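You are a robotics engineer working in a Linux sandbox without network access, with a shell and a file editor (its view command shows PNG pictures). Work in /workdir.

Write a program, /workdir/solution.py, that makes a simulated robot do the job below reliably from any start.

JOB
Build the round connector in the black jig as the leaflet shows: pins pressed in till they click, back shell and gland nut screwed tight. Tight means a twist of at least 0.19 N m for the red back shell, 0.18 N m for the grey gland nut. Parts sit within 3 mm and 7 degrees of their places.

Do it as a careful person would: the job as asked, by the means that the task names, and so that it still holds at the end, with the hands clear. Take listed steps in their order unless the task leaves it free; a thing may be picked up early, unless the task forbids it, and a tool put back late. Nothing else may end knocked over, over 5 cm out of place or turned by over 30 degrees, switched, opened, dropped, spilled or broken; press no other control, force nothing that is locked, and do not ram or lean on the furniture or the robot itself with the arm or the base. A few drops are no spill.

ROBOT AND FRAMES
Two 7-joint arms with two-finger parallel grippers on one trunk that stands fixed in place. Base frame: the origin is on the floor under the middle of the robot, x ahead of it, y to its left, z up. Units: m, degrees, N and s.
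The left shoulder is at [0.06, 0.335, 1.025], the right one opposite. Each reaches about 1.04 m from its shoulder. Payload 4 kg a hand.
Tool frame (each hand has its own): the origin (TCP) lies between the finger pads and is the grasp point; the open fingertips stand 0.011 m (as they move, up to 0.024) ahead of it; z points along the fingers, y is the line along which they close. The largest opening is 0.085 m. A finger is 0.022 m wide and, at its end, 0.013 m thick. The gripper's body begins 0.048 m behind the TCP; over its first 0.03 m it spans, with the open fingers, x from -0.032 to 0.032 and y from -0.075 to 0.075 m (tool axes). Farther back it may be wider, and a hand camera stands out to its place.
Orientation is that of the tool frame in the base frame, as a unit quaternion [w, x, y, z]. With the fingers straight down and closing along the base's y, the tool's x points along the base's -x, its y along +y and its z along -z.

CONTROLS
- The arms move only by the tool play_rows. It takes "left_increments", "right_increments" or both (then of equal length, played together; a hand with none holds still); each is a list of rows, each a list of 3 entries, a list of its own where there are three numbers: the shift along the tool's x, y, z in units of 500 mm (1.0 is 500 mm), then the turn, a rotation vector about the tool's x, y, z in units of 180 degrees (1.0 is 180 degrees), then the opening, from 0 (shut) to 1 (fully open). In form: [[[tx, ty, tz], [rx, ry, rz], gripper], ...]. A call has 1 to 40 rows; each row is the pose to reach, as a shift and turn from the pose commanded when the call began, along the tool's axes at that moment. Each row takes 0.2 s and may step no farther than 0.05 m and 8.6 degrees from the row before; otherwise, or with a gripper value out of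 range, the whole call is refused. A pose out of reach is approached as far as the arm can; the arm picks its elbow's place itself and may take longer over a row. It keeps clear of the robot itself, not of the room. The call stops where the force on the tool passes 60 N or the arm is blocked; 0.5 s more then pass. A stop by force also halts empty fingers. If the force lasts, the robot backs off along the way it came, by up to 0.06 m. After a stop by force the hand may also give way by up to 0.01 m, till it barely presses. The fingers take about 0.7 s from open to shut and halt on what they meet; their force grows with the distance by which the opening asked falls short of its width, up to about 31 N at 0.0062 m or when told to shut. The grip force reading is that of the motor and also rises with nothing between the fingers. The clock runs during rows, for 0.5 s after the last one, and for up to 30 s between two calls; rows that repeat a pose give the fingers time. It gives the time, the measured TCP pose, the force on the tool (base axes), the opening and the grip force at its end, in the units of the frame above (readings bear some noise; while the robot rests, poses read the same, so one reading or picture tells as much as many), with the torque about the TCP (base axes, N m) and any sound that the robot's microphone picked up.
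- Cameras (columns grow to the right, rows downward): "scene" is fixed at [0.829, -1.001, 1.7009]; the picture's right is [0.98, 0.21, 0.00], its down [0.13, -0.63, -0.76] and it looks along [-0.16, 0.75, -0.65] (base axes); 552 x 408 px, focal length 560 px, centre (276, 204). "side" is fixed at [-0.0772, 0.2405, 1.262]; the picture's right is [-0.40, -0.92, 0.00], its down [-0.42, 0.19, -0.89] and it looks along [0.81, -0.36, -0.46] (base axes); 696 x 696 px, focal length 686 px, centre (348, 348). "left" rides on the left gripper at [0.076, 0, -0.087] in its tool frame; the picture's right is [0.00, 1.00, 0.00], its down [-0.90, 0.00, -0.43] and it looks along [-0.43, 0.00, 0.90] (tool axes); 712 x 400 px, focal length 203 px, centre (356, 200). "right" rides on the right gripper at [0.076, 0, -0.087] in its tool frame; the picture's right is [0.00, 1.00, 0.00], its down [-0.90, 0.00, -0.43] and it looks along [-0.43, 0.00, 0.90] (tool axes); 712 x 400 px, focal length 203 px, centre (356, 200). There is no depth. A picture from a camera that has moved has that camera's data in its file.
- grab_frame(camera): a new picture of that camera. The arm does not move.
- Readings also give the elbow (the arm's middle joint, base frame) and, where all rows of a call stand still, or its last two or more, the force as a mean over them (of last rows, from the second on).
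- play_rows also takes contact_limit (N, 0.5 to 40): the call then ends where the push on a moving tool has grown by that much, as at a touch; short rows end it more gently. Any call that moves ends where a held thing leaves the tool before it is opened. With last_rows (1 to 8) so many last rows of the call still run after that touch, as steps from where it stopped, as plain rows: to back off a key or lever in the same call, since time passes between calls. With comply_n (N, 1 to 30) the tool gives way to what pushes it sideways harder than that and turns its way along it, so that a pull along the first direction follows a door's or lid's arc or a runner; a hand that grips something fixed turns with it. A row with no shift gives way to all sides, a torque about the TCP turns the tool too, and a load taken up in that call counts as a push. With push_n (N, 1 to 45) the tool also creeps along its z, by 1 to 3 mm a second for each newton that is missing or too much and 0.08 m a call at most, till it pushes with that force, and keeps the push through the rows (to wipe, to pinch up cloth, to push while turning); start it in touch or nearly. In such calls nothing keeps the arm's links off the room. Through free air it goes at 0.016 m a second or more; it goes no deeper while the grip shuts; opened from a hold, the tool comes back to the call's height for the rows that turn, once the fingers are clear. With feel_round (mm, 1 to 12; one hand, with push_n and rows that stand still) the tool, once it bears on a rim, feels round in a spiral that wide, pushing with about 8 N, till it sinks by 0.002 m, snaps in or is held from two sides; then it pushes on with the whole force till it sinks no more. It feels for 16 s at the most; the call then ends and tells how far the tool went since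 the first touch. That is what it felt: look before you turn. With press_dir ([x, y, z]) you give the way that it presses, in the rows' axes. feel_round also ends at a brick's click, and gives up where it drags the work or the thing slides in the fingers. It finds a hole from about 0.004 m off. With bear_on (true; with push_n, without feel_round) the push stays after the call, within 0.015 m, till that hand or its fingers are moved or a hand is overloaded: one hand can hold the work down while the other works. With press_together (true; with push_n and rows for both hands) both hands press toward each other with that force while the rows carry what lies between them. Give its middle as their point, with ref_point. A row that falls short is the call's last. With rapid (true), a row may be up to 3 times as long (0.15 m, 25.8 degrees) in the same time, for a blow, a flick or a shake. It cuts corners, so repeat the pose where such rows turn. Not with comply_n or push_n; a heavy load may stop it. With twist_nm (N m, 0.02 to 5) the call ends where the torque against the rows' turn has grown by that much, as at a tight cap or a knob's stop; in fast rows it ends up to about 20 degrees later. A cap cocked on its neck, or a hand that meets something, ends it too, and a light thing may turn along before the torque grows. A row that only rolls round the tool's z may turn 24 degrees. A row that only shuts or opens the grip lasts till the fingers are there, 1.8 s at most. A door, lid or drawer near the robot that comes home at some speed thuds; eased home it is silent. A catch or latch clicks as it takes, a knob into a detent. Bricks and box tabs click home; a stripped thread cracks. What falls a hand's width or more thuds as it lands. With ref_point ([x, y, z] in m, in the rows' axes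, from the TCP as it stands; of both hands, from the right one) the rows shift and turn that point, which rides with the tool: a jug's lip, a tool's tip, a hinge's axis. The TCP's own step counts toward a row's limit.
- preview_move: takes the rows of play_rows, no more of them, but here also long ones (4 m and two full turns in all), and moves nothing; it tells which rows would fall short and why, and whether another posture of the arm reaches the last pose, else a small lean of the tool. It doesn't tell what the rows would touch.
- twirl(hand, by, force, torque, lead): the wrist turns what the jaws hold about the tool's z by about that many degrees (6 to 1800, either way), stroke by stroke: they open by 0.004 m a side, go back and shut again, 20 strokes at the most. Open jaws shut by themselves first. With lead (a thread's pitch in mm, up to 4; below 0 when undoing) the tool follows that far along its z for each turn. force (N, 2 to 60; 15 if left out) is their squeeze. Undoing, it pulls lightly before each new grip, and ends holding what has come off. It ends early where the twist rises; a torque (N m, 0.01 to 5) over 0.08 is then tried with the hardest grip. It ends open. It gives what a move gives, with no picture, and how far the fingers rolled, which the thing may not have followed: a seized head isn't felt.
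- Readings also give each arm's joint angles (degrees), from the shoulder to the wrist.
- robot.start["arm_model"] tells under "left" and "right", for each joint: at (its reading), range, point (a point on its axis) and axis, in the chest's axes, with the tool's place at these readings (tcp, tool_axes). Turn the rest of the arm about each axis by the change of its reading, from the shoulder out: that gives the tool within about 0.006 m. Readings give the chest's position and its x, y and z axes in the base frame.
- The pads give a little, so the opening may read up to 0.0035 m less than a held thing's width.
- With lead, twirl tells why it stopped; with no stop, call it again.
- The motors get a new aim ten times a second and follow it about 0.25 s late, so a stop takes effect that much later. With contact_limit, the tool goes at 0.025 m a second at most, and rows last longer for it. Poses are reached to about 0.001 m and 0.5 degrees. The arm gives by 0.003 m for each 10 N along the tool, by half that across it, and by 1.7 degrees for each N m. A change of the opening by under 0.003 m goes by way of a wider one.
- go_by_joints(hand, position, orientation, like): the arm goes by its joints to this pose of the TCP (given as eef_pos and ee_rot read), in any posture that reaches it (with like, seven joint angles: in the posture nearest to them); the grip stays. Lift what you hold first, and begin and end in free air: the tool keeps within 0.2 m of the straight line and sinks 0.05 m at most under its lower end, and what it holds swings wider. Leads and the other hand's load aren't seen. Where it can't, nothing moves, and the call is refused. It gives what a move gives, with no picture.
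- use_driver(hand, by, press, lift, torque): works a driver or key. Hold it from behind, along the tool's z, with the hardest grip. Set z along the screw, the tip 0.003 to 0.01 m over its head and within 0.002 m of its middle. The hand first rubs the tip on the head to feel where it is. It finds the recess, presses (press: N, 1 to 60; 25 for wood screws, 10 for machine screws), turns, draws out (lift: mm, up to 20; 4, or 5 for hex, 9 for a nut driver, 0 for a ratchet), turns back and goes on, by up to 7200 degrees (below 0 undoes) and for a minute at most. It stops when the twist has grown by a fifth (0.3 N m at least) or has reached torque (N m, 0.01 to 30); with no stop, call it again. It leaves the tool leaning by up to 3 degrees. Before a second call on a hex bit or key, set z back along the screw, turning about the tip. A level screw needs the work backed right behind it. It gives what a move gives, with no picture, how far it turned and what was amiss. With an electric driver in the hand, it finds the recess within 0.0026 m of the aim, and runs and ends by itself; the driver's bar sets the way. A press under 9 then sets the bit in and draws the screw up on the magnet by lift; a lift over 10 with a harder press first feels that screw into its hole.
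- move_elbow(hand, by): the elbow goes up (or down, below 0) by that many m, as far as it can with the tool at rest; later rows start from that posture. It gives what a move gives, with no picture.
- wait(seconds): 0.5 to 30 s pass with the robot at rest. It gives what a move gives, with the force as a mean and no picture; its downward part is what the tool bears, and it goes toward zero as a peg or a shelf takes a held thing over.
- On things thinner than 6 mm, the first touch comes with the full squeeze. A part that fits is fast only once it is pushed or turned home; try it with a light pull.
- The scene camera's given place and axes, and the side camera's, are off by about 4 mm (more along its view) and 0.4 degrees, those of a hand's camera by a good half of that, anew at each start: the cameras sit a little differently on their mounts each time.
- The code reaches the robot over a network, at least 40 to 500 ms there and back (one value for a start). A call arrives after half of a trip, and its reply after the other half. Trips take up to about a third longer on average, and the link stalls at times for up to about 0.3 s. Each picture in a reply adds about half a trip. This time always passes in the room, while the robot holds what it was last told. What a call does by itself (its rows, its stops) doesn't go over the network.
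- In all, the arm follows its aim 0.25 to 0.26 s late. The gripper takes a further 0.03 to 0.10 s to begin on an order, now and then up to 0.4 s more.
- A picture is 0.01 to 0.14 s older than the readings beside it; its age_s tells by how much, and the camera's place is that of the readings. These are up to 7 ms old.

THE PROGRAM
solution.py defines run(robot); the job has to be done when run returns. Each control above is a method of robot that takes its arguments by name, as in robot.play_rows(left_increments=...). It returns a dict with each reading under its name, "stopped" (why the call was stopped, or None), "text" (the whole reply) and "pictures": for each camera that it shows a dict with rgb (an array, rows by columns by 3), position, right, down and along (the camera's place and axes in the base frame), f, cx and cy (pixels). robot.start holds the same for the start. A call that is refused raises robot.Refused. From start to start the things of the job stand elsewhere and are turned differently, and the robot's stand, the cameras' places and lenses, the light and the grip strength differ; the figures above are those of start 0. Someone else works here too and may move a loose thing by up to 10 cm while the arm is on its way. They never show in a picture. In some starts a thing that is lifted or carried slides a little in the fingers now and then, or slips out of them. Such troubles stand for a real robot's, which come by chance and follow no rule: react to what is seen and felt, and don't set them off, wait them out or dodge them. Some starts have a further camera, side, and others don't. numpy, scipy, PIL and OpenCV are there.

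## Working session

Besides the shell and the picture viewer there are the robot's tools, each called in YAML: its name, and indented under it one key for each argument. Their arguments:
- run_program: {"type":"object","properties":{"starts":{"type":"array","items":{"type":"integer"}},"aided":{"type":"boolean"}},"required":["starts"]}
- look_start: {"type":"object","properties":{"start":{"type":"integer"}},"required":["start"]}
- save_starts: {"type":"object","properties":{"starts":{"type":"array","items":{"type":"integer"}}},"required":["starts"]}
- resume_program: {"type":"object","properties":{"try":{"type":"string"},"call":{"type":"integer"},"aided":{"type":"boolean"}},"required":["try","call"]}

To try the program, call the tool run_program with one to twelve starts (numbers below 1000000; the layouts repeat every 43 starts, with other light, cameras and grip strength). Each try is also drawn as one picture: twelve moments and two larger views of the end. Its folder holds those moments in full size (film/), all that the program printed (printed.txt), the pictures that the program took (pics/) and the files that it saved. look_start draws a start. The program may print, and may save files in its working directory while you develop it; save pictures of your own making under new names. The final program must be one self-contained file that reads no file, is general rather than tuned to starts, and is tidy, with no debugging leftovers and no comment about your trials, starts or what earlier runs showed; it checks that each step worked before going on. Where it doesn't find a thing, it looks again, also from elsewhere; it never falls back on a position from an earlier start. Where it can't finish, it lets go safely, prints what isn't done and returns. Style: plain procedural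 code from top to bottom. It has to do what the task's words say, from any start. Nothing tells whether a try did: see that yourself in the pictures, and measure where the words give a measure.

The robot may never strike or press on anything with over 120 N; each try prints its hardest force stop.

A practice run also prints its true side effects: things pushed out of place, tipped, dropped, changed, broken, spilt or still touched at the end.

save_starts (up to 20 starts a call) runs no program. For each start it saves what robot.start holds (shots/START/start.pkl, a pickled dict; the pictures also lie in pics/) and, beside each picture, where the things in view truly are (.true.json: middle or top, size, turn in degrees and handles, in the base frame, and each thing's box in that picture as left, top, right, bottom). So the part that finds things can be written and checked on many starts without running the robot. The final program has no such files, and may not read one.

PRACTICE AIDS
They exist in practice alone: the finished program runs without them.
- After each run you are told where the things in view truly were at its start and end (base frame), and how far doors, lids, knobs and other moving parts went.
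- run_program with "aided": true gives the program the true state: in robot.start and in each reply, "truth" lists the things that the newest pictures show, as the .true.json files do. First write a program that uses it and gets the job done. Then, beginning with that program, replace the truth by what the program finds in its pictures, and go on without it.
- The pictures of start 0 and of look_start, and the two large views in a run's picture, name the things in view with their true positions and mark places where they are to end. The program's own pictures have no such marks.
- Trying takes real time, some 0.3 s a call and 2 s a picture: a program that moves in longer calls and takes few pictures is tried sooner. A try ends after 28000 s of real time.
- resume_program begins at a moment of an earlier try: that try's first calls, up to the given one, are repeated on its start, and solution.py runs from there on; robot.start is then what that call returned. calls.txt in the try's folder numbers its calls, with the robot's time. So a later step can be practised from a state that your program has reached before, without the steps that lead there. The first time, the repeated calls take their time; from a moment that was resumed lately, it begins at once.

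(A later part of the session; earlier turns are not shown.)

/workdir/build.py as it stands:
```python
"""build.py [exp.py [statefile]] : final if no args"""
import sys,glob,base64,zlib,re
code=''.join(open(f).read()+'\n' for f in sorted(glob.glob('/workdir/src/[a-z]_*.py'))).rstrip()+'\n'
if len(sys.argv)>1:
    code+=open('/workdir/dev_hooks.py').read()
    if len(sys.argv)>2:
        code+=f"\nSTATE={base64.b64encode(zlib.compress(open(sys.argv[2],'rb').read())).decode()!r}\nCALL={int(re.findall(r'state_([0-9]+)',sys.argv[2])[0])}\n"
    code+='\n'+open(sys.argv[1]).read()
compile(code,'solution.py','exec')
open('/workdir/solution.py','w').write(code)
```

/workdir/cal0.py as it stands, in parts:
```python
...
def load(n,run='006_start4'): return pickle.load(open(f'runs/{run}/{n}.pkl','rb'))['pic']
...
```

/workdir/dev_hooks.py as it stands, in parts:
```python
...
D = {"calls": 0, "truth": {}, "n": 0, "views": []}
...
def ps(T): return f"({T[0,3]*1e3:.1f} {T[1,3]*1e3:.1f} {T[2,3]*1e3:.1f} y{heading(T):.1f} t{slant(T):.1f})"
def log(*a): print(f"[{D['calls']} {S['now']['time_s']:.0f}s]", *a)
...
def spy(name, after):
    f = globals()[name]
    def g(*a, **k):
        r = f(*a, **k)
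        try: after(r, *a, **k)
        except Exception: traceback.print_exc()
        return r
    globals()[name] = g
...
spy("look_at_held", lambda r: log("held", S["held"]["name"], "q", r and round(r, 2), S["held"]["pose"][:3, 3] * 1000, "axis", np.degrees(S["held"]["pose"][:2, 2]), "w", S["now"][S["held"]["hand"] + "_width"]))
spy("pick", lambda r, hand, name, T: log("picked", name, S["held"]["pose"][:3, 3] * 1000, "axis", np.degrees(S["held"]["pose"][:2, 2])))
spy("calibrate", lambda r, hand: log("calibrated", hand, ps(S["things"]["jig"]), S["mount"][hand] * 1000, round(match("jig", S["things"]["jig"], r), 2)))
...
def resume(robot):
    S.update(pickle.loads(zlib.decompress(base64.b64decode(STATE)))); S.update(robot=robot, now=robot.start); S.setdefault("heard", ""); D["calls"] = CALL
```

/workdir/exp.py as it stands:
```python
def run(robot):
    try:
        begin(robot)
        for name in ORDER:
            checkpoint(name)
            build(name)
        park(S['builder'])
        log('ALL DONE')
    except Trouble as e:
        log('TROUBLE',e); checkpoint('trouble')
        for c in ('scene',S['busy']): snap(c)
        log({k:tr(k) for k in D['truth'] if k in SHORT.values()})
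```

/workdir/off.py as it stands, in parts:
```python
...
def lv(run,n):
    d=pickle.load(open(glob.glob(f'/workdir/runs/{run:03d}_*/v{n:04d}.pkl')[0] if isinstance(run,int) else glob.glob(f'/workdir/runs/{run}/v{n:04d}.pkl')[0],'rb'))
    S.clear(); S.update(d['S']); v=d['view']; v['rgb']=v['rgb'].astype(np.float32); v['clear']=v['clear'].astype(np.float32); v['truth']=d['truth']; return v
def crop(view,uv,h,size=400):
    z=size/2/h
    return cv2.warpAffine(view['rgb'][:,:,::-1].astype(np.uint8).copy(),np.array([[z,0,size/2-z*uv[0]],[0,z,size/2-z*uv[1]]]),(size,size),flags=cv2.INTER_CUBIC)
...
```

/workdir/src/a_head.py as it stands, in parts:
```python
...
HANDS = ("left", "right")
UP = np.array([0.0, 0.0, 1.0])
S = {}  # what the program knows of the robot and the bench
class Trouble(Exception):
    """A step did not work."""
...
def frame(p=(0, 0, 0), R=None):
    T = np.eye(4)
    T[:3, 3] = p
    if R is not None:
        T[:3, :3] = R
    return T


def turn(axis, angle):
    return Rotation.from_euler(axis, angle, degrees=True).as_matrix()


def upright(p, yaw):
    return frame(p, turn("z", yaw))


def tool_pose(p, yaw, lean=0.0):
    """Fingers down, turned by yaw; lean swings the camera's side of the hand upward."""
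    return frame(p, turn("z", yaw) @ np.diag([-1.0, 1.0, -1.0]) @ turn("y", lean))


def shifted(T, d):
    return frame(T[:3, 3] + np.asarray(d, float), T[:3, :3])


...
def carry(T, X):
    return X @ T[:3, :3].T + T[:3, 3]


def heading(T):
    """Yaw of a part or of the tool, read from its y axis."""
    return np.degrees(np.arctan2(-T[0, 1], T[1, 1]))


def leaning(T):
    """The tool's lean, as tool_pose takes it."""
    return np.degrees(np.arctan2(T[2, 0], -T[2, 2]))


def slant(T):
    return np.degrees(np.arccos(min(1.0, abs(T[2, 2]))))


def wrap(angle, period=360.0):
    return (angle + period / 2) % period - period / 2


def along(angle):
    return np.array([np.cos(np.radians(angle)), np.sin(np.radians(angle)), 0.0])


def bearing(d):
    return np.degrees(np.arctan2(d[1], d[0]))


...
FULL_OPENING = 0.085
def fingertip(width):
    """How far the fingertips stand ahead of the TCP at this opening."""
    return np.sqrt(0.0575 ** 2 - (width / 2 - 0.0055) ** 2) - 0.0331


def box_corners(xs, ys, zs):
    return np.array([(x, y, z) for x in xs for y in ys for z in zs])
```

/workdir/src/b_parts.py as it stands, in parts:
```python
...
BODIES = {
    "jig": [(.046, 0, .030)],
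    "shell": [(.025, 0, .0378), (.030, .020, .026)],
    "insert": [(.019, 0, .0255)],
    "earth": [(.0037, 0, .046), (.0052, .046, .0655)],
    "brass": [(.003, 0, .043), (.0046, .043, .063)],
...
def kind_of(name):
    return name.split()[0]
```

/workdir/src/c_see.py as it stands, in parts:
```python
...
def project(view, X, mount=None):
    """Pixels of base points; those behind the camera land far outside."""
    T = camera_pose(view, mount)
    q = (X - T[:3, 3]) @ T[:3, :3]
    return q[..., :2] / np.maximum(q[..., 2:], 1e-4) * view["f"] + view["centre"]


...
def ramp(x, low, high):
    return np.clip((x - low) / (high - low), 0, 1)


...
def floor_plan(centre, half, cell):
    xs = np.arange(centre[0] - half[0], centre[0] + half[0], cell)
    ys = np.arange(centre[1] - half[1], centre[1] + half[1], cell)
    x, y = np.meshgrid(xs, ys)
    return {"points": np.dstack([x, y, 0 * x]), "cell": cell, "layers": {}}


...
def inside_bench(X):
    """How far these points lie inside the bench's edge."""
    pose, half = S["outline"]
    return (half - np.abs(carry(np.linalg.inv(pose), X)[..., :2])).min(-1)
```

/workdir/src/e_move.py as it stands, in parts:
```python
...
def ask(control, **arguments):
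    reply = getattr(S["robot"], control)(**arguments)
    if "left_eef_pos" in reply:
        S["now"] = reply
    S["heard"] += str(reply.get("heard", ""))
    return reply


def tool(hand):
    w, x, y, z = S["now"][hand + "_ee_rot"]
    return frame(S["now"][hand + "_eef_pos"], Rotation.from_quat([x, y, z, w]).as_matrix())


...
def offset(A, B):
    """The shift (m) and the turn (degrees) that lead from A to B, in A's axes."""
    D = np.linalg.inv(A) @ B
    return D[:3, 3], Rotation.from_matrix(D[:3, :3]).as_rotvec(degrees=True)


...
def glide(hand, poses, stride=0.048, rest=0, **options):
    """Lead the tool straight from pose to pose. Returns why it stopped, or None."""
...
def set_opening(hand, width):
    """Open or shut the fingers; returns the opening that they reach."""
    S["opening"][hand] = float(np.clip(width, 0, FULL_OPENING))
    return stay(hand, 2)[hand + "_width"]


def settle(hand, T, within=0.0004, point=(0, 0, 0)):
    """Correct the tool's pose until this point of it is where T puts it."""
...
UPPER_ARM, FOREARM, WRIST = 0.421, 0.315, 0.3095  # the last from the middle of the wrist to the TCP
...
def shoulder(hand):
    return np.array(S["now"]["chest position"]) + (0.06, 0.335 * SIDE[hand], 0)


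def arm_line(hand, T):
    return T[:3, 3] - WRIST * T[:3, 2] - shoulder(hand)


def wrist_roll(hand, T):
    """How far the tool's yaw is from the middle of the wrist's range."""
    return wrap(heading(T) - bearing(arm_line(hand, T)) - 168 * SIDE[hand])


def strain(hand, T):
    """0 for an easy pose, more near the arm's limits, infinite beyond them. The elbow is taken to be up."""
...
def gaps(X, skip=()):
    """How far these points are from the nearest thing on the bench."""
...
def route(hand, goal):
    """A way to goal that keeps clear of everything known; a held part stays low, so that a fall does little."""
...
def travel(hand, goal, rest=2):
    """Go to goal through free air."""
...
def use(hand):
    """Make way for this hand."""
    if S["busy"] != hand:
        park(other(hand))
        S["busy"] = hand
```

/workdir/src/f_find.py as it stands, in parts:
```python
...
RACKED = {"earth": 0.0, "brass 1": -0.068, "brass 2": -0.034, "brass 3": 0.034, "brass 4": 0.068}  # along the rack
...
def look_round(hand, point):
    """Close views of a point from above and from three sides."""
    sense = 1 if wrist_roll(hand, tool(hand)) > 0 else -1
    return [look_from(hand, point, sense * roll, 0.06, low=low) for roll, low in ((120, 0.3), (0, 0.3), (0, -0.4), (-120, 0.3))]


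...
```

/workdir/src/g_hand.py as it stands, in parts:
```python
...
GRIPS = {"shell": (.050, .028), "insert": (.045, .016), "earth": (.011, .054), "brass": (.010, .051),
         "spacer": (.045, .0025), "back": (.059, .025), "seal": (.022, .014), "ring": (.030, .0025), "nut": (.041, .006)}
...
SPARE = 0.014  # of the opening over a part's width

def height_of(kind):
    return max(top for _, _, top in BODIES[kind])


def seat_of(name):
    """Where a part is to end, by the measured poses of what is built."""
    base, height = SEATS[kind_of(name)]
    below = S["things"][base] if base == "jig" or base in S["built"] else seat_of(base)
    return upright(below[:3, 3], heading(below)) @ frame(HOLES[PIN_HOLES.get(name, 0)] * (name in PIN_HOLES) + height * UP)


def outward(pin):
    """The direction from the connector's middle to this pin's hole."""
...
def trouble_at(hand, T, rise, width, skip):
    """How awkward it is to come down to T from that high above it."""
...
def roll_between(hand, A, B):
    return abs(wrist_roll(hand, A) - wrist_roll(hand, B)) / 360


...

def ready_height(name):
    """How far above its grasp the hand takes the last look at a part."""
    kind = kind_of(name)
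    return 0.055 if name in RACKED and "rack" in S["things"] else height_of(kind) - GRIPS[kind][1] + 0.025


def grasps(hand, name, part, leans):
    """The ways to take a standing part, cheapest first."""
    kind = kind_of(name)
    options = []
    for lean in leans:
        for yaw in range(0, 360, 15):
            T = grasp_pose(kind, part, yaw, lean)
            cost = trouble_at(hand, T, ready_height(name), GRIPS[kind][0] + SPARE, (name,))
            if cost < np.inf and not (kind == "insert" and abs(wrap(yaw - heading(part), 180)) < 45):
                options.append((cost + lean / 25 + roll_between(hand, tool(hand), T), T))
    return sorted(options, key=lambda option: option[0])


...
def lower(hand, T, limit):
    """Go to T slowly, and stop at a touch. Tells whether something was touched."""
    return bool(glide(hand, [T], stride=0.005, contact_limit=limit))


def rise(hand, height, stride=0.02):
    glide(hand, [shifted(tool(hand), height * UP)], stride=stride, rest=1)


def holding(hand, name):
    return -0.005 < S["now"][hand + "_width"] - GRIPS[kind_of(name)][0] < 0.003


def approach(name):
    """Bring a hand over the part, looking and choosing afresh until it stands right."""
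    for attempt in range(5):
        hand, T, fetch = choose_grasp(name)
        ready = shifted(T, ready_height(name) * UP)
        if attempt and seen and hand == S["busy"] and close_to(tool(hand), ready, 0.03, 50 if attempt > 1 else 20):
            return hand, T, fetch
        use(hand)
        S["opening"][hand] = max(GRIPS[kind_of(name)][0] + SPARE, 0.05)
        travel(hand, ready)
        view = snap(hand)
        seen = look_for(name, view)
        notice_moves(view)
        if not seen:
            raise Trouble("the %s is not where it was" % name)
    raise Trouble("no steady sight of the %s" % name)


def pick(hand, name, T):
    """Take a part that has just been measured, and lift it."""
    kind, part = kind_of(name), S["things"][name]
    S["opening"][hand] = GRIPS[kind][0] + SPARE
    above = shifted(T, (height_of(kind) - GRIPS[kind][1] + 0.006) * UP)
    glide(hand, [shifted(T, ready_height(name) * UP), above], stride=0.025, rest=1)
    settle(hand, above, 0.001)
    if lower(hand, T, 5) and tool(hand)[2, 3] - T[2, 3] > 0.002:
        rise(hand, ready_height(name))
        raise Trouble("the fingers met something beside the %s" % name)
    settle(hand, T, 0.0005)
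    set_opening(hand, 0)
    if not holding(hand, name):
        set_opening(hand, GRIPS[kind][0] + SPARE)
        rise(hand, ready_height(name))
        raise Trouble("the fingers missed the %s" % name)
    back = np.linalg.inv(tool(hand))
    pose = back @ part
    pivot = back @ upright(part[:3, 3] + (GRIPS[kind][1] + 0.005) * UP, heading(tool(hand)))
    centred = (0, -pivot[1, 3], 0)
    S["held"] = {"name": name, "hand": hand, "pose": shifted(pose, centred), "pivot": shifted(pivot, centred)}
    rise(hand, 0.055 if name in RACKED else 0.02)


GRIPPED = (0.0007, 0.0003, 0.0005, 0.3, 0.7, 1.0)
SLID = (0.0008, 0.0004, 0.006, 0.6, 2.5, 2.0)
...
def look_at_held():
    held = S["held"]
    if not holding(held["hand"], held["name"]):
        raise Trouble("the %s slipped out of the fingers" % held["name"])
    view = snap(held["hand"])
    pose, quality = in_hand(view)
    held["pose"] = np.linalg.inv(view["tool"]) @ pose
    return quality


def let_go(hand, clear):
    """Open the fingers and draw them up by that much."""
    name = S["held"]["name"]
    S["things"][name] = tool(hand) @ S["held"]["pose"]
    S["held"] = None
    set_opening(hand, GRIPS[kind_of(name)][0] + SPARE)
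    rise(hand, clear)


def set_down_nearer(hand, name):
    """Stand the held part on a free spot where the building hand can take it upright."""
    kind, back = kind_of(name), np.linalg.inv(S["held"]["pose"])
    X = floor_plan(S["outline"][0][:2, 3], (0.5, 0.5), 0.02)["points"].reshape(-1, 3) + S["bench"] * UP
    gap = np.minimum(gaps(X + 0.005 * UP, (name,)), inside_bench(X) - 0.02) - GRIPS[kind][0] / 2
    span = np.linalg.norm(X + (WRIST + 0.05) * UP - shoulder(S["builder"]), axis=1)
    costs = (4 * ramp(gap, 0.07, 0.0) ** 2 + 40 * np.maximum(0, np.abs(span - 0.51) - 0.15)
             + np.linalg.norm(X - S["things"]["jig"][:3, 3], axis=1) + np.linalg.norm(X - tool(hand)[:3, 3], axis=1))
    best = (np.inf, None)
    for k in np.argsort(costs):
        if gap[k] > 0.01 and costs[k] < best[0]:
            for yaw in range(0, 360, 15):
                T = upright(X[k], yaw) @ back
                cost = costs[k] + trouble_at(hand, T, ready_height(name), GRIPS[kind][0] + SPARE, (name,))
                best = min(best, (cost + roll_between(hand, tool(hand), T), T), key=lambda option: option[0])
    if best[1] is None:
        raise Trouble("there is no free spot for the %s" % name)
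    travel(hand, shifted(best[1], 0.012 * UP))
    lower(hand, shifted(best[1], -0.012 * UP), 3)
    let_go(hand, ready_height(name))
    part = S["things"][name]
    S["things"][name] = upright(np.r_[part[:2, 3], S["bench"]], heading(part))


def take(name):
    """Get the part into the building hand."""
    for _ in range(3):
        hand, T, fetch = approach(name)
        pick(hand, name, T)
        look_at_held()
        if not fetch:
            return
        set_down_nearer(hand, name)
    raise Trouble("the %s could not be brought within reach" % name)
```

View /workdir/tmp/a.png

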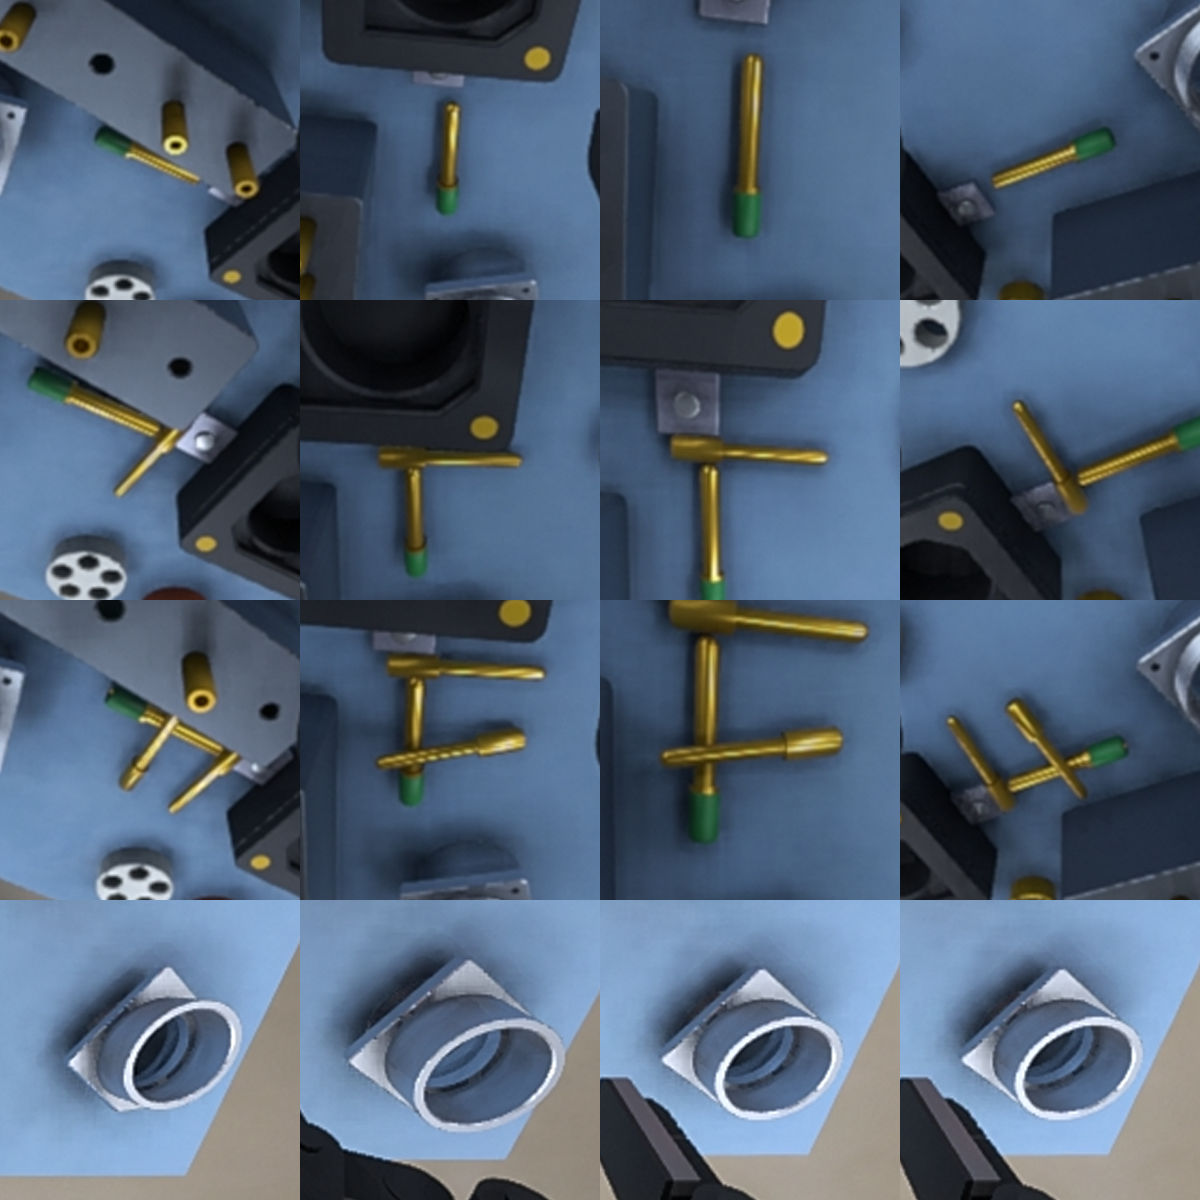

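```bash
cd /workdir && python - <<'E'
p='src/g_hand.py'; s=open(p).read()

a=s.index('def ready_height'); b=s.index('def grasps')
s=s[:a]+'''def lowest_corner(T, width):
    return carry(T, box_corners((-0.011, 0.011), [0], [fingertip(width)]))[:, 2].min()


def headroom(name, T):
    """How far the tool has to rise from T for its fingers to clear this part."""
    return heights(kind_of(name), S["things"][name])[1] - lowest_corner(T, GRIPS[kind_of(name)][0])


def ready_height(name):
    """How far above its grasp the hand takes the last look at a standing part."""
    kind = kind_of(name)
    return 0.055 if name in RACKED else height_of(kind) - GRIPS[kind][1] + 0.025


'''+s[b:]

a=s.index('def holding'); b=s.index('def approach')
s=s[:a]+'''def check_grip():
    held = S["held"]
    if S["now"][held["hand"] + "_width"] < held["width"] - 0.004:
        raise Trouble("the %s slipped out of the fingers" % held["name"])


'''+s[b:]

a=s.index('def pick('); b=s.index('GRIPPED = ')
s=s[:a]+'''def pick(hand, name, T, width):
    """Take a part that has just been measured, where it is that wide, and lift it."""
    part = S["things"][name]
    S["opening"][hand] = min(width + SPARE, FULL_OPENING)
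    above = shifted(T, (headroom(name, T) + 0.006) * UP)
    glide(hand, [shifted(above, max(0, tool(hand)[2, 3] - above[2, 3]) * UP), above], stride=0.025, rest=1)
    settle(hand, above, 0.001)
    if lower(hand, T, 5) and tool(hand)[2, 3] - T[2, 3] > 0.002:
        raise Trouble("the fingers met something beside the %s" % name)
    settle(hand, T, 0.0005)
    found = set_opening(hand, 0)
    if not 0.8 * width - 0.002 < found < 1.1 * width + 0.002:
        raise Trouble("the fingers missed the %s" % name)
    back = np.linalg.inv(tool(hand))
    pads = carry(back @ part, UP * carry(np.linalg.inv(part) @ tool(hand), (fingertip(width) - 0.005) * UP)[2])
    pivot = frame(pads * (1, 0, 1), back[:3, :3] @ turn("z", heading(tool(hand))))
    S["held"] = {"name": name, "hand": hand, "width": found, "pivot": pivot, "pose": shifted(back @ part, (0, -pads[1], 0))}
    rise(hand, 0.055 if name in RACKED and part[2, 2] > 0.9 else 0.02)


'''+s[b:]
s=s.replace('''    if not holding(held["hand"], held["name"]):
        raise Trouble("the %s slipped out of the fingers" % held["name"])
    view''','''    check_grip()
    view''')

a=s.index('def let_go'); b=s.index('def take(')
s=s[:a]+'''def let_go(hand, clear):
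    """Open the fingers and draw them up by that much."""
    held, S["held"] = S["held"], None
    S["things"][held["name"]] = tool(hand) @ held["pose"]
    set_opening(hand, held["width"] + SPARE)
    rise(hand, clear)


def resting(kind, R):
    """The pose of a part that is turned like this and rests on a level top, its middle over the origin."""
    pose = frame(-R @ UP * height_of(kind) / 2, R)
    return shifted(pose, -heights(kind, pose)[0] * UP)


def free_spot(hand, name, rest):
    """The cost and the tool's pose for laying the held part on the bench like rest, in easy reach."""
    kind, back, width = kind_of(name), rest @ np.linalg.inv(S["held"]["pose"]), S["held"]["width"]
    X = floor_plan(S["outline"][0][:2, 3], (0.5, 0.5), 0.02)["points"].reshape(-1, 3) + S["bench"] * UP
    gap = np.minimum(gaps(X + 0.005 * UP, (name,)), inside_bench(X) - 0.03) - max(width, height_of(kind)) / 2
    span = np.linalg.norm(X + (WRIST + 0.05) * UP - shoulder(S["builder"]), axis=1)
    costs = (4 * ramp(gap, 0.07, 0.0) ** 2 + 40 * np.maximum(0, np.abs(span - 0.51) - 0.15)
             + np.linalg.norm(X - S["things"]["jig"][:3, 3], axis=1) + np.linalg.norm(X - tool(hand)[:3, 3], axis=1))
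    best = (np.inf, None)
    for k in np.argsort(costs):
        if gap[k] > 0.01 and costs[k] < best[0]:
            for yaw in range(0, 360, 15):
                T = upright(X[k], yaw) @ back
                cost = costs[k] + trouble_at(hand, T, 0.04, width + SPARE, (name,))
                best = min(best, (cost + roll_between(hand, tool(hand), T), T), key=lambda option: option[0])
    return best


def set_down(hand, name, rest):
    """Lay the held part on a free spot of the bench."""
    T = free_spot(hand, name, rest)[1]
    if T is None:
        raise Trouble("there is no free spot for the %s" % name)
    travel(hand, shifted(T, (0.012 + max(0, S["bench"] - lowest_corner(T, S["held"]["width"]))) * UP))
    check_grip()
    lower(hand, shifted(T, -0.012 * UP), 3)
    place = (T @ S["held"]["pose"])
    let_go(hand, height_of(kind_of(name)) + 0.01)
    S["things"][name] = place


'''+s[b:]
s=s.replace('''        pick(hand, name, T)
        look_at_held()
        if not fetch:
            return
        set_down_nearer(hand, name)''','''        pick(hand, name, T, GRIPS[kind_of(name)][0])
        look_at_held()
        if not fetch:
            return
        set_down(hand, name, np.eye(4))''')
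s=s.replace('''def height_of(kind):
    return max(top for _, _, top in BODIES[kind])


''','')
open(p,'w').write(s)

p='src/b_parts.py'; s=open(p).read()
s+='''

def height_of(kind):
    return max(top for _, _, top in BODIES[kind])


def heights(kind, pose):
    """The heights of the lowest and the highest point of a part."""
    ends = [pose[2, 3] + z * pose[2, 2] + side * r * np.hypot(pose[2, 0], pose[2, 1])
            for r, bottom, top in BODIES[kind] for z in (bottom, top) for side in (1, -1)]
    return min(ends), max(ends)
'''
s=s.replace('''"insert": [(.019, 0, .0255)],''','''"insert": [(.0215, 0, .0255)],''') if False else s
open(p,'w').write(s)

open('src/h_mend.py','w').write('''
# ---------------------------------------------------------------- mending a fall

# Where the fingers take a fallen part: its width there, and the height above its foot.
WAISTS = {"shell": (.060, .024), "insert": (.045, .018), "earth": (.011, .057), "brass": (.010, .054), "spacer": (.045, .007),
          "back": (.059, .032), "seal": (.022, .014), "ring": (.030, .007), "nut": (.041, .011)}


def tilt_of(pose):
    return np.degrees(np.arccos(np.clip(pose[2, 2], -1, 1)))


def fallen_grasps(name, tilt):
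    """Ways to take a part so that a swing of the hand leaves it at that tilt: cost, hand, pose, and how it rests."""
    kind, part = kind_of(name), S["things"][name]
    width, waist = WAISTS[kind]
    if slant(part) > 12:
        yaws = bearing(part[:3, 2]) + np.array([0, 180])
    else:
        yaws = heading(part) + np.arange(0, 360, 90 if kind == "shell" else 15)
    options = []
    for yaw in yaws:
        now = np.degrees(np.arctan2(part[:3, 2] @ along(yaw), part[2, 2]))
        for swing in {wrap(tilt - now), wrap(-tilt - now)}:
            rest = resting(kind, turn("y", swing) @ turn("z", -yaw) @ part[:3, :3])
            for lean in range(-40, 81, 10):
                if not -42 < lean + swing < 85:
                    continue
                T = tool_pose((0, 0, 0), yaw, lean)
                T = shifted(T, carry(part, waist * UP) - carry(T, (fingertip(width) - 0.007) * UP))
                T = shifted(T, max(0, heights(kind, part)[0] + 0.001 - lowest_corner(T, width)) * UP)
                effort = (lean / 50) ** 2 * (3 if name in RACKED else 1) + ((lean + swing) / 60) ** 2
                options += [(effort + (hand != S["builder"]) + trouble_at(hand, T, 0.04, width + SPARE, (name,)), hand, T, rest)
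                            for hand in HANDS]
    return sorted((option for option in options if option[0] < 8), key=lambda option: option[0])


def turn_over(name, tilt):
    """Pick up a part as it lies and set it down at that tilt."""
    options = fallen_grasps(name, tilt)
    if not options:
        raise Trouble("the %s lies where the fingers cannot take it" % name)
    _, hand, T, rest = options[0]
    width = WAISTS[kind_of(name)][0]
    use(hand)
    S["opening"][hand] = min(width + SPARE, FULL_OPENING)
    travel(hand, shifted(T, (headroom(name, T) + 0.015) * UP))
    pick(hand, name, T, width)
    set_down(hand, name, rest)
''')
import os; os.rename('src/h_job.py','src/i_job.py')
s=open('off.py').read().replace('[a-h]_','[a-i]_'); open('off.py','w').write(s)
E
cat > exp3.py <<'E'
spy("set_down", lambda r,hand,name,rest: log("set_down",name,ps(S['things'][name]),round(leaning(tool(hand))),np.round(S['now'][hand+'_joint angles'])))
spy("unwind", lambda r,hand: log("UNWOUND",np.round(S['now'][hand+'_joint angles'])))
def run(robot):
    resume(robot)
    for name in ['insert','nut','back','shell','ring','spacer','seal']:
        try:
            kind=kind_of(name)
            approach(name)
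            for tilt in (90,180):
                turn_over(name,tilt)
                hand=S['busy']; n0=D['calls']; look_round(hand,carry(S['things'][name],height_of(kind)/2*UP))
                t=D['truth'][kind][0]; c=carry(S['things'][name],height_of(kind)/2*UP)
                log('CASE',name,n0,D['calls'],t['centre'],t['tilt'],t['yaw'],(np.array(t['centre'])-c)*1000)
                S['things'][name]=shifted(S['things'][name],(np.array(t['centre'])-c)*(1,1,0))
                if abs(t['tilt']-tilt)>30: break
        except Trouble as e:
            log('TROUBLE',name,e); S['held']=None; set_opening(S['busy'],0.085); rise(S['busy'],0.05)
    print('.\n'*900)
E
sed -i 's/^spy("pick", lambda r, hand, name, T:/spy("pick", lambda r, hand, name, T, w:/' dev_hooks.py
python build.py exp3.py runs/017_start7/state_0016_begun.pkl
```

```text
(no output)
```

resume_program:
  try: "017_start7"
  call: 16
  aided: true

```text
start 7: the program crashed; ended at 150 s after 43 calls; force stops 0; side effects: pc insert is still touched; picture: runs/018_start7/film.png
truly, at the start (base frame, m): flanged shell middle [0.469, 0.123, 0.759], turned -118.0 degrees; orange insert middle [0.563, -0.087, 0.753], turned -46.0 degrees; white pin spacer middle [0.521, -0.033, 0.746], turned 123.0 degrees; black rubber seal middle [0.6, 0.203, 0.751], turned 109.0 degrees; yellow clamp ring middle [0.67, 0.1, 0.746], turned 89.0 degrees; green earth pin middle [0.554, 0.168, 0.777], turned -47.0 degrees; brass pin middle [0.507, 0.217, 0.778], turned -47.0 degrees; brass pin middle [0.53, 0.192, 0.778], turned -47.0 degrees; brass pin middle [0.577, 0.143, 0.778], turned -47.0 degrees; brass pin middle [0.6, 0.118, 0.778], turned -47.0 degrees; red back shell middle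 [0.739, -0.197, 0.778], turned -41.0 degrees; grey gland nut middle [0.681, -0.095, 0.753], turned -60.0 degrees; pin rack middle [0.554, 0.168, 0.765], turned -47.0 degrees; leaflet middle [0.785, 0.229, 0.873], turned -44.0 degrees; door lever middle [0.573, 0.731, 1.021], turned to -0.0 degrees (shut 0.0, open 40.0)
truly, at the end (base frame, m): flanged shell middle [0.469, 0.123, 0.759], turned -118.0 degrees; orange insert middle [0.393, 0.133, 1.016], turned -14.0 degrees; white pin spacer middle [0.521, -0.033, 0.746], turned 123.0 degrees; black rubber seal middle [0.6, 0.203, 0.751], turned 109.0 degrees; yellow clamp ring middle [0.67, 0.1, 0.746], turned 89.0 degrees; green earth pin middle [0.554, 0.168, 0.777], turned -47.0 degrees; brass pin middle [0.507, 0.217, 0.778], turned -47.0 degrees; brass pin middle [0.53, 0.192, 0.778], turned -47.0 degrees; brass pin middle [0.577, 0.143, 0.778], turned -47.0 degrees; brass pin middle [0.6, 0.118, 0.778], turned -47.0 degrees; red back shell middle [0.739, -0.197, 0.778], turned -41.0 degrees; grey gland nut middle [0.681, -0.095, 0.753], turned -60.0 degrees; pin rack middle [0.554, 0.168, 0.765], turned -47.0 degrees
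truly, parts that move: door lever turns from 0 (shut) to 40 (open) degrees: -0 at the start, -0 to -0 on the way, -0 at the end
[16 49s] choose insert left (561.3 -88.8 777.6 y135.0 t0.0) False
[18 54s] look_for insert True (562.1 -88.3 739.8 y-45.9 t0.0) q 0.82
[18 54s]        ERR [ 0.3 -0.  -0.2] tilt 0 dyaw 0.1
[18 54s] choose insert left (562.1 -88.3 777.6 y75.0 t0.0) False
[20 59s] look_for insert True (562.1 -88.1 739.8 y-46.4 t0.0) q 0.84
[20 59s]        ERR [ 0.4  0.2 -0.2] tilt 0 dyaw -0.4
[20 59s] choose insert left (562.1 -88.1 777.6 y75.0 t0.0) False
[27 75s] picked insert [ 9.22  0.07 30.41] axis [-28.73  -0.23]
[29 82s] play_rows {'stopped': 'TOUCH z769.7'} [-0.2, 0.4, 0.0] w 0.0453
[31 85s] set_down insert (602.8 -72.2 758.8 y-135.0 t90.0) 60 [  76.   86.   61.   38.   -3.   81. -102.]
[39 101s] CASE insert 31 39 [0.599, -0.088, 0.763] 90 -45.0 [ 5.25 -6.75  4.24]
[53 123s] picked insert [17.23  0.04  8.9 ] axis [-53.87  -0.13]
Traceback (most recent call last):
  File "solution.py", line 1490, in run
    turn_over(name,tilt)
    ~~~~~~~~~^^^^^^^^^^^
  File "solution.py", line 1286, in turn_over
    set_down(hand, name, rest)
    ~~~~~~~~^^^^^^^^^^^^^^^^^^
  File "solution.py", line 1450, in g
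    r = f(*a, **k)
  File "solution.py", line 1219, in set_down
    travel(hand, shifted(T, (0.012 + max(0, S["bench"] - lowest_corner(T, S["held"]["width"]))) * UP))
    ~~~~~~^^^^^^^^^^^^^^^^^^^^^^^^^^^^^^^^^^^^^^^^^^^^^^^^^^^^^^^^^^^^^^^^^^^^^^^^^^^^^^^^^^^^^^^^^^^^
  File "solution.py", line 812, in travel
    unwind(hand)
    ~~~~~~^^^^^^
  File "solution.py", line 1450, in g
    r = f(*a, **k)
  File "solution.py", line 804, in unwind
    ask("go_by_joints", hand=hand, position=T[:3, 3].tolist(), orientation=[w, x, y, z],
    ~~~^^^^^^^^^^^^^^^^^^^^^^^^^^^^^^^^^^^^^^^^^^^^^^^^^^^^^^^^^^^^^^^^^^^^^^^^^^^^^^^^^
  File "solution.py", line 1424, in ask
    r = _ask(control, **arguments)
  File "solution.py", line 585, in ask
    reply = getattr(S["robot"], control)(**arguments)
Refused: it found no way there; nothing moved
```

```bash
cd /workdir && tail -8 runs/018_start7/calls.txt; cat > t.py <<'E'
exec(open('off.py').read())
ims=[]
for n in (33,35,37,39):
    v=lv('018_start7',n); ims.append(crop(v,project(v,np.array([.599,-.088,.763])),50,400)); print(np.round(S['now']['left_joint angles']))
im=cv2.imread('runs/018_start7/film.png'); print(im.shape)
top=np.hstack(ims); im=cv2.resize(im,(1600,im.shape[0]*1600//im.shape[1]))
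cv2.imwrite('tmp/a.png',np.vstack([top,im]))
E
python t.py
```

```text
51 120.2 s play_rows
52 121.8 s play_rows
53 122.8 s play_rows
54 136.8 s play_rows
55 137.6 s play_rows
56 145.7 s play_rows
57 146.4 s play_rows
58 149.6 s play_rows
[ 46.  62.  37.  52. -33.  74. -87.]
[ 41.  74.  18.  17. -18.  89.  15.]
[ 45.  53.  19.  67. -17.  63.  25.]
[ 38.  57.  -8.  57.   7.  66. 125.]
(1000, 1280, 3)
```

View /workdir/tmp/a.png

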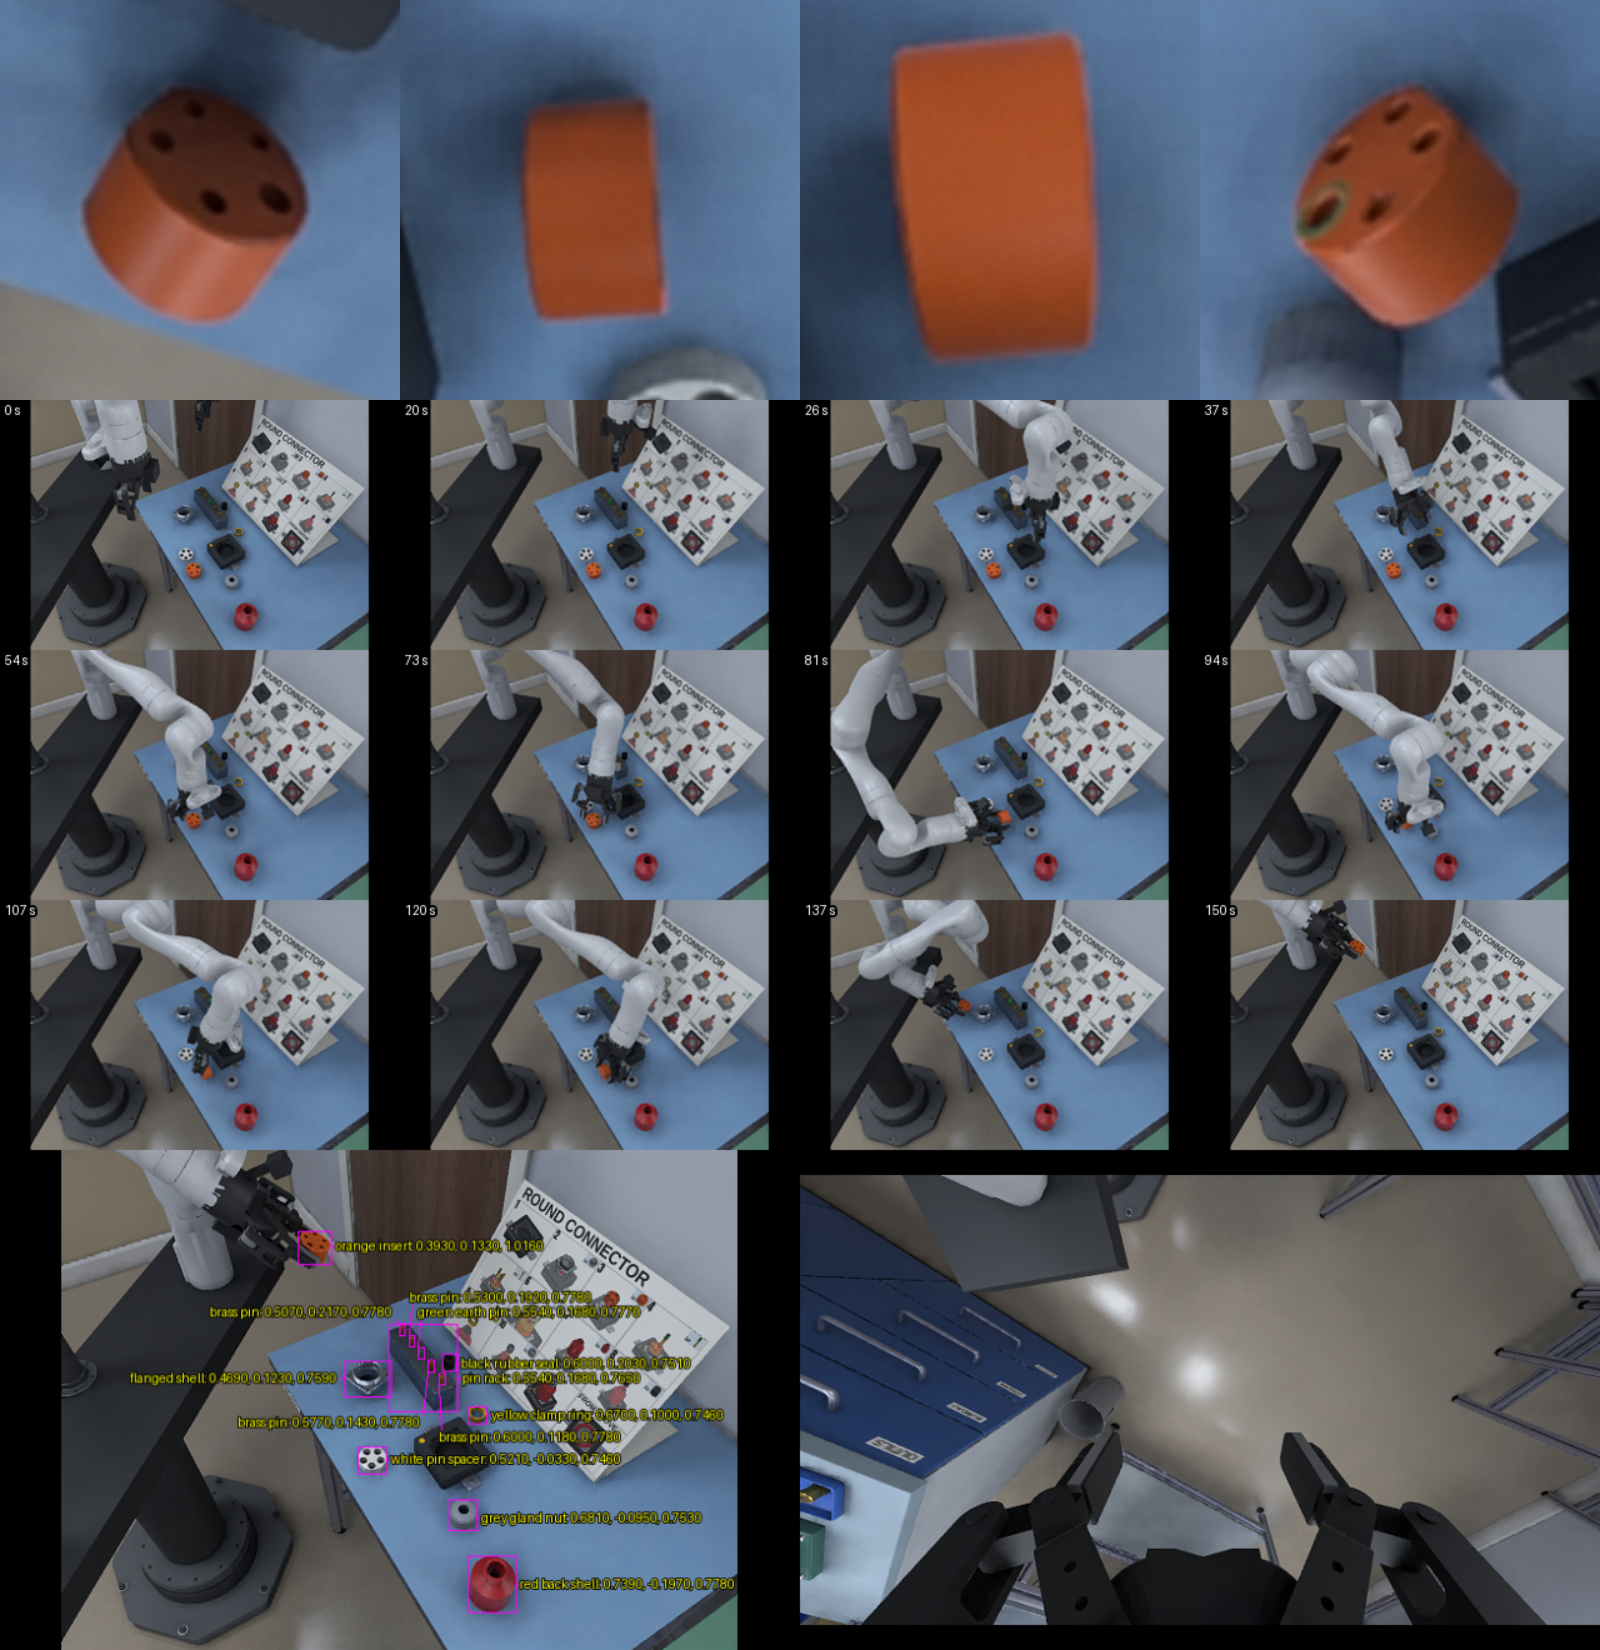

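```bash
cd /workdir && cat > exp4.py <<'E'
def rows_for(hand,poses):
    here=tool(hand); out=[]
    for T in poses:
        s,r=offset(here,T); out.append([(s/0.5).tolist(),(r/180).tolist(),0.5])
    return out
def run(robot):
    resume(robot)
    name='insert'
    S['things'][name]=shifted(S['things'][name],(0.005,-0.0067,0))
    _,hand,T,rest=fallen_grasps(name,180)[0]
    log(hand,ps(T),leaning(T))
    S['opening'][hand]=0.06
    travel(hand,shifted(T,(headroom(name,T)+0.015)*UP)); pick(hand,name,T,0.045)
    log(S['now'][hand+'_joint angles'])
    c,G=free_spot(hand,name,rest); log(c,ps(G),leaning(G),wrist_roll(hand,G),np.linalg.norm(arm_line(hand,G)))
    way=route(hand,shifted(G,0.012*UP))
    log(len(way),[(round(heading(T)),round(leaning(T)),round(strain(hand,T),1)) for T in way])
    t=time.time()
    r=robot.preview_move(**{hand+'_increments':rows_for(hand,way[::len(way)//38+1]+way[-1:])})
    print(time.time()-t,{k:v for k,v in r.items() if k not in('pictures','truth')})
    r=robot.preview_move(**{hand+'_increments':rows_for(hand,way[:5])})
    print({k:v for k,v in r.items() if k not in('pictures','truth')})
    for T in way[3::3]:
        glide(hand,[T]); log(round(heading(T)),round(leaning(T)),np.round(S['now'][hand+'_joint angles']).astype(int),np.round(np.linalg.norm(offset(tool(hand),T)[1])))
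E
python - <<'E'
import pickle
d=pickle.load(open('/workdir/runs/018_start7/v0039.pkl','rb')); pickle.dump(d['S'],open('/workdir/tmp/state_0039_x.pkl','wb'))
E
tail -25 runs/018_start7/calls.txt | head -8; python build.py exp4.py tmp/state_0039_x.pkl
```

```text
34 93.5 s play_rows
35 93.6 s grab_frame
36 96.3 s play_rows
37 96.4 s grab_frame
38 101.3 s play_rows
39 101.4 s grab_frame
40 107.0 s play_rows
41 109.4 s play_rows
```

resume_program:
  try: "018_start7"
  call: 39
  aided: false

```text
start 7: the program ran to its end; ended at 137 s after 22 calls; force stops 0; side effects: pc insert is still touched; picture: runs/019_start7/film.png
truly, at the start (base frame, m): flanged shell middle [0.469, 0.123, 0.759], turned -118.0 degrees; orange insert middle [0.563, -0.087, 0.753], turned -46.0 degrees; white pin spacer middle [0.521, -0.033, 0.746], turned 123.0 degrees; black rubber seal middle [0.6, 0.203, 0.751], turned 109.0 degrees; yellow clamp ring middle [0.67, 0.1, 0.746], turned 89.0 degrees; green earth pin middle [0.554, 0.168, 0.777], turned -47.0 degrees; brass pin middle [0.507, 0.217, 0.778], turned -47.0 degrees; brass pin middle [0.53, 0.192, 0.778], turned -47.0 degrees; brass pin middle [0.577, 0.143, 0.778], turned -47.0 degrees; brass pin middle [0.6, 0.118, 0.778], turned -47.0 degrees; red back shell middle [0.739, -0.197, 0.778], turned -41.0 degrees; grey gland nut middle [0.681, -0.095, 0.753], turned -60.0 degrees; pin rack middle [0.554, 0.168, 0.765], turned -47.0 degrees; leaflet middle [0.785, 0.229, 0.873], turned -44.0 degrees; door lever middle [0.573, 0.731, 1.021], turned to -0.0 degrees (shut 0.0, open 40.0)
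truly, at the end (base frame, m): flanged shell middle [0.469, 0.123, 0.759], turned -118.0 degrees; orange insert middle [0.4, 0.112, 0.784], turned -14.0 degrees; white pin spacer middle [0.521, -0.033, 0.746], turned 123.0 degrees; black rubber seal middle [0.6, 0.203, 0.751], turned 109.0 degrees; yellow clamp ring middle [0.67, 0.1, 0.746], turned 89.0 degrees; green earth pin middle [0.554, 0.168, 0.777], turned -47.0 degrees; brass pin middle [0.507, 0.217, 0.778], turned -47.0 degrees; brass pin middle [0.53, 0.192, 0.778], turned -47.0 degrees; brass pin middle [0.577, 0.143, 0.778], turned -47.0 degrees; brass pin middle [0.6, 0.118, 0.778], turned -47.0 degrees; red back shell middle [0.739, -0.197, 0.778], turned -41.0 degrees; grey gland nut middle [0.681, -0.095, 0.753], turned -60.0 degrees; pin rack middle [0.554, 0.168, 0.765], turned -47.0 degrees; leaflet middle [0.785, 0.229, 0.873], turned -44.0 degrees
truly, parts that move: door lever turns from 0 (shut) to 40 (open) degrees: -0 at the start, -0 to -0 on the way, -0 at the end
[39 101s] left (598.6 -88.1 772.7 y-135.0 t20.0) -19.999999999999996
[47 118s] picked insert [17.39  0.04  9.51] axis [-53.76  -0.11]
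[47 118s] [32.1, 70.7, 12.1, 34.4, -31.0, 82.8, -66.5]
[47 118s] 3.5661876259020735 (379.3 135.0 752.2 y-165.3 t69.8) 69.7730799728285 108.68836523599833 0.3218532727572244
[47 118s] 39 [(-135, -20, 0.2), (-135, -18, 0.0), (-135, -16, 0.0), (-135, -13, 0.0), (-135, -11, 0.0), (-135, -9, 0.0), (-135, -7, 0.0), (-135, -4, 0.0), (-135, -2, 0.0), (-135, 0, 0.0), (-137, 0, 0.0), (-138, 0, 0.0), (-140, 0, 0.0), (-142, 0, 0.0), (-143, 0, 0.0), (-145, 0, 0.0), (-147, 0, 0.0), (-148, 0, 0.0), (-150, 0, 0.0), (-152, 0, 0.0), (-153, 0, 0.0), (-155, 0, 0.0), (-157, 0, 0.0), (-159, 0, 0.0), (-160, 0, 0.0), (-162, 0, 0.0), (-164, 0, 0.0), (-165, 0, 0.0), (-165, 8, 0.0), (-165, 16, 0.0), (-165, 23, 0.4), (-165, 31, inf), (-165, 39, inf), (-165, 47, inf), (-165, 54, inf), (-165, 62, 1.3), (-165, 70, 1.0), (-165, 70, 0.9), (-165, 70, 0.9)]
2.0379638671875 {'stopped': None, 'text': 'left hand would fall short: row 18, 19, 20, 21 (row 18: joint 6, 7 at its end (1 is at the shoulder); short by 0.005 m and 3.0 degrees; another posture of the arm reaches the last pose)', 'left hand would fall short': 'row 18, 19, 20, 21 (row 18: joint 6, 7 at its end (1 is at the shoulder); short by 0.005 m and 3.0 degrees; another posture of the arm reaches the last pose)'}
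{'stopped': None, 'text': 'every row is in reach', 'every row is in reach': ''}
[48 122s] -135 -13 [ 38  64  15  49 -27  74 -66] 0.0
[49 123s] -135 -7 [ 43  57  18  61 -24  67 -68] 0.0
[50 124s] -135 0 [ 50  54  22  70 -20  60 -71] 0.0
[51 125s] -140 0 [ 50  50  20  77 -19  56 -66] 0.0
[52 126s] -145 0 [ 51  47  19  83 -18  52 -62] 0.0
[53 127s] -150 0 [ 50  46  17  90 -17  47 -56] 0.0
[54 128s] -155 0 [ 49  43  15  96 -15  43 -51] 0.0
[55 128s] -160 0 [ 47  41  14 100 -14  40 -46] 1.0
[56 129s] -165 0 [ 46  37  12 107 -12  37 -41] 1.0
[57 131s] -165 23 [ 77  37  36 124  -1  14 -62] 0.0
[58 136s] -165 47 [  37   58  -43  133   99   82 -175] 0.0
[59 137s] -165 70 [  31   66  -54  133  100   96 -175] 22.0
```

```bash
cd /workdir && cat > exp4.py <<'E'
def run(robot):
    resume(robot)
    hand='left'; S['opening'][hand]=0.0
    print(np.round(S['now'][hand+'_joint angles']), ps(tool(hand)))
    glide(hand, [shifted(tool(hand), max(0, S["bench"] + 0.28 - tool(hand)[2, 3]) * UP)], stride=0.04)
    print(np.round(S['now'][hand+'_joint angles']), ps(tool(hand)), leaning(tool(hand)))
    for like in (True,False):
      for r,dz,direction in ((0.4,0.03,-30),(0.5,0.03,-30),(0.4,-0.1,-30),(0.45,0.03,0),(0.33,0.03,50),(0.45,0.12,-30)):
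        T = tool_pose(shoulder(hand) + r * along(direction) + dz * UP, direction + 180)
        x, y, z, w = Rotation.from_matrix(T[:3, :3]).as_quat()
        try:
            q=ask("go_by_joints", hand=hand, position=T[:3, 3].tolist(), orientation=[w, x, y, z],**({'like':[-direction, 20, 0, 85, 0, 75, 0]} if like else {}))
            print(like,r,dz,direction,np.round(S['now'][hand+'_joint angles']),q['time_s'])
        except robot.Refused as e: print(like,r,dz,direction,e)
E
tail -1 runs/019_start7/calls.txt; python build.py exp4.py tmp/state_0039_x.pkl
```

```text
61 137.3 s play_rows
```

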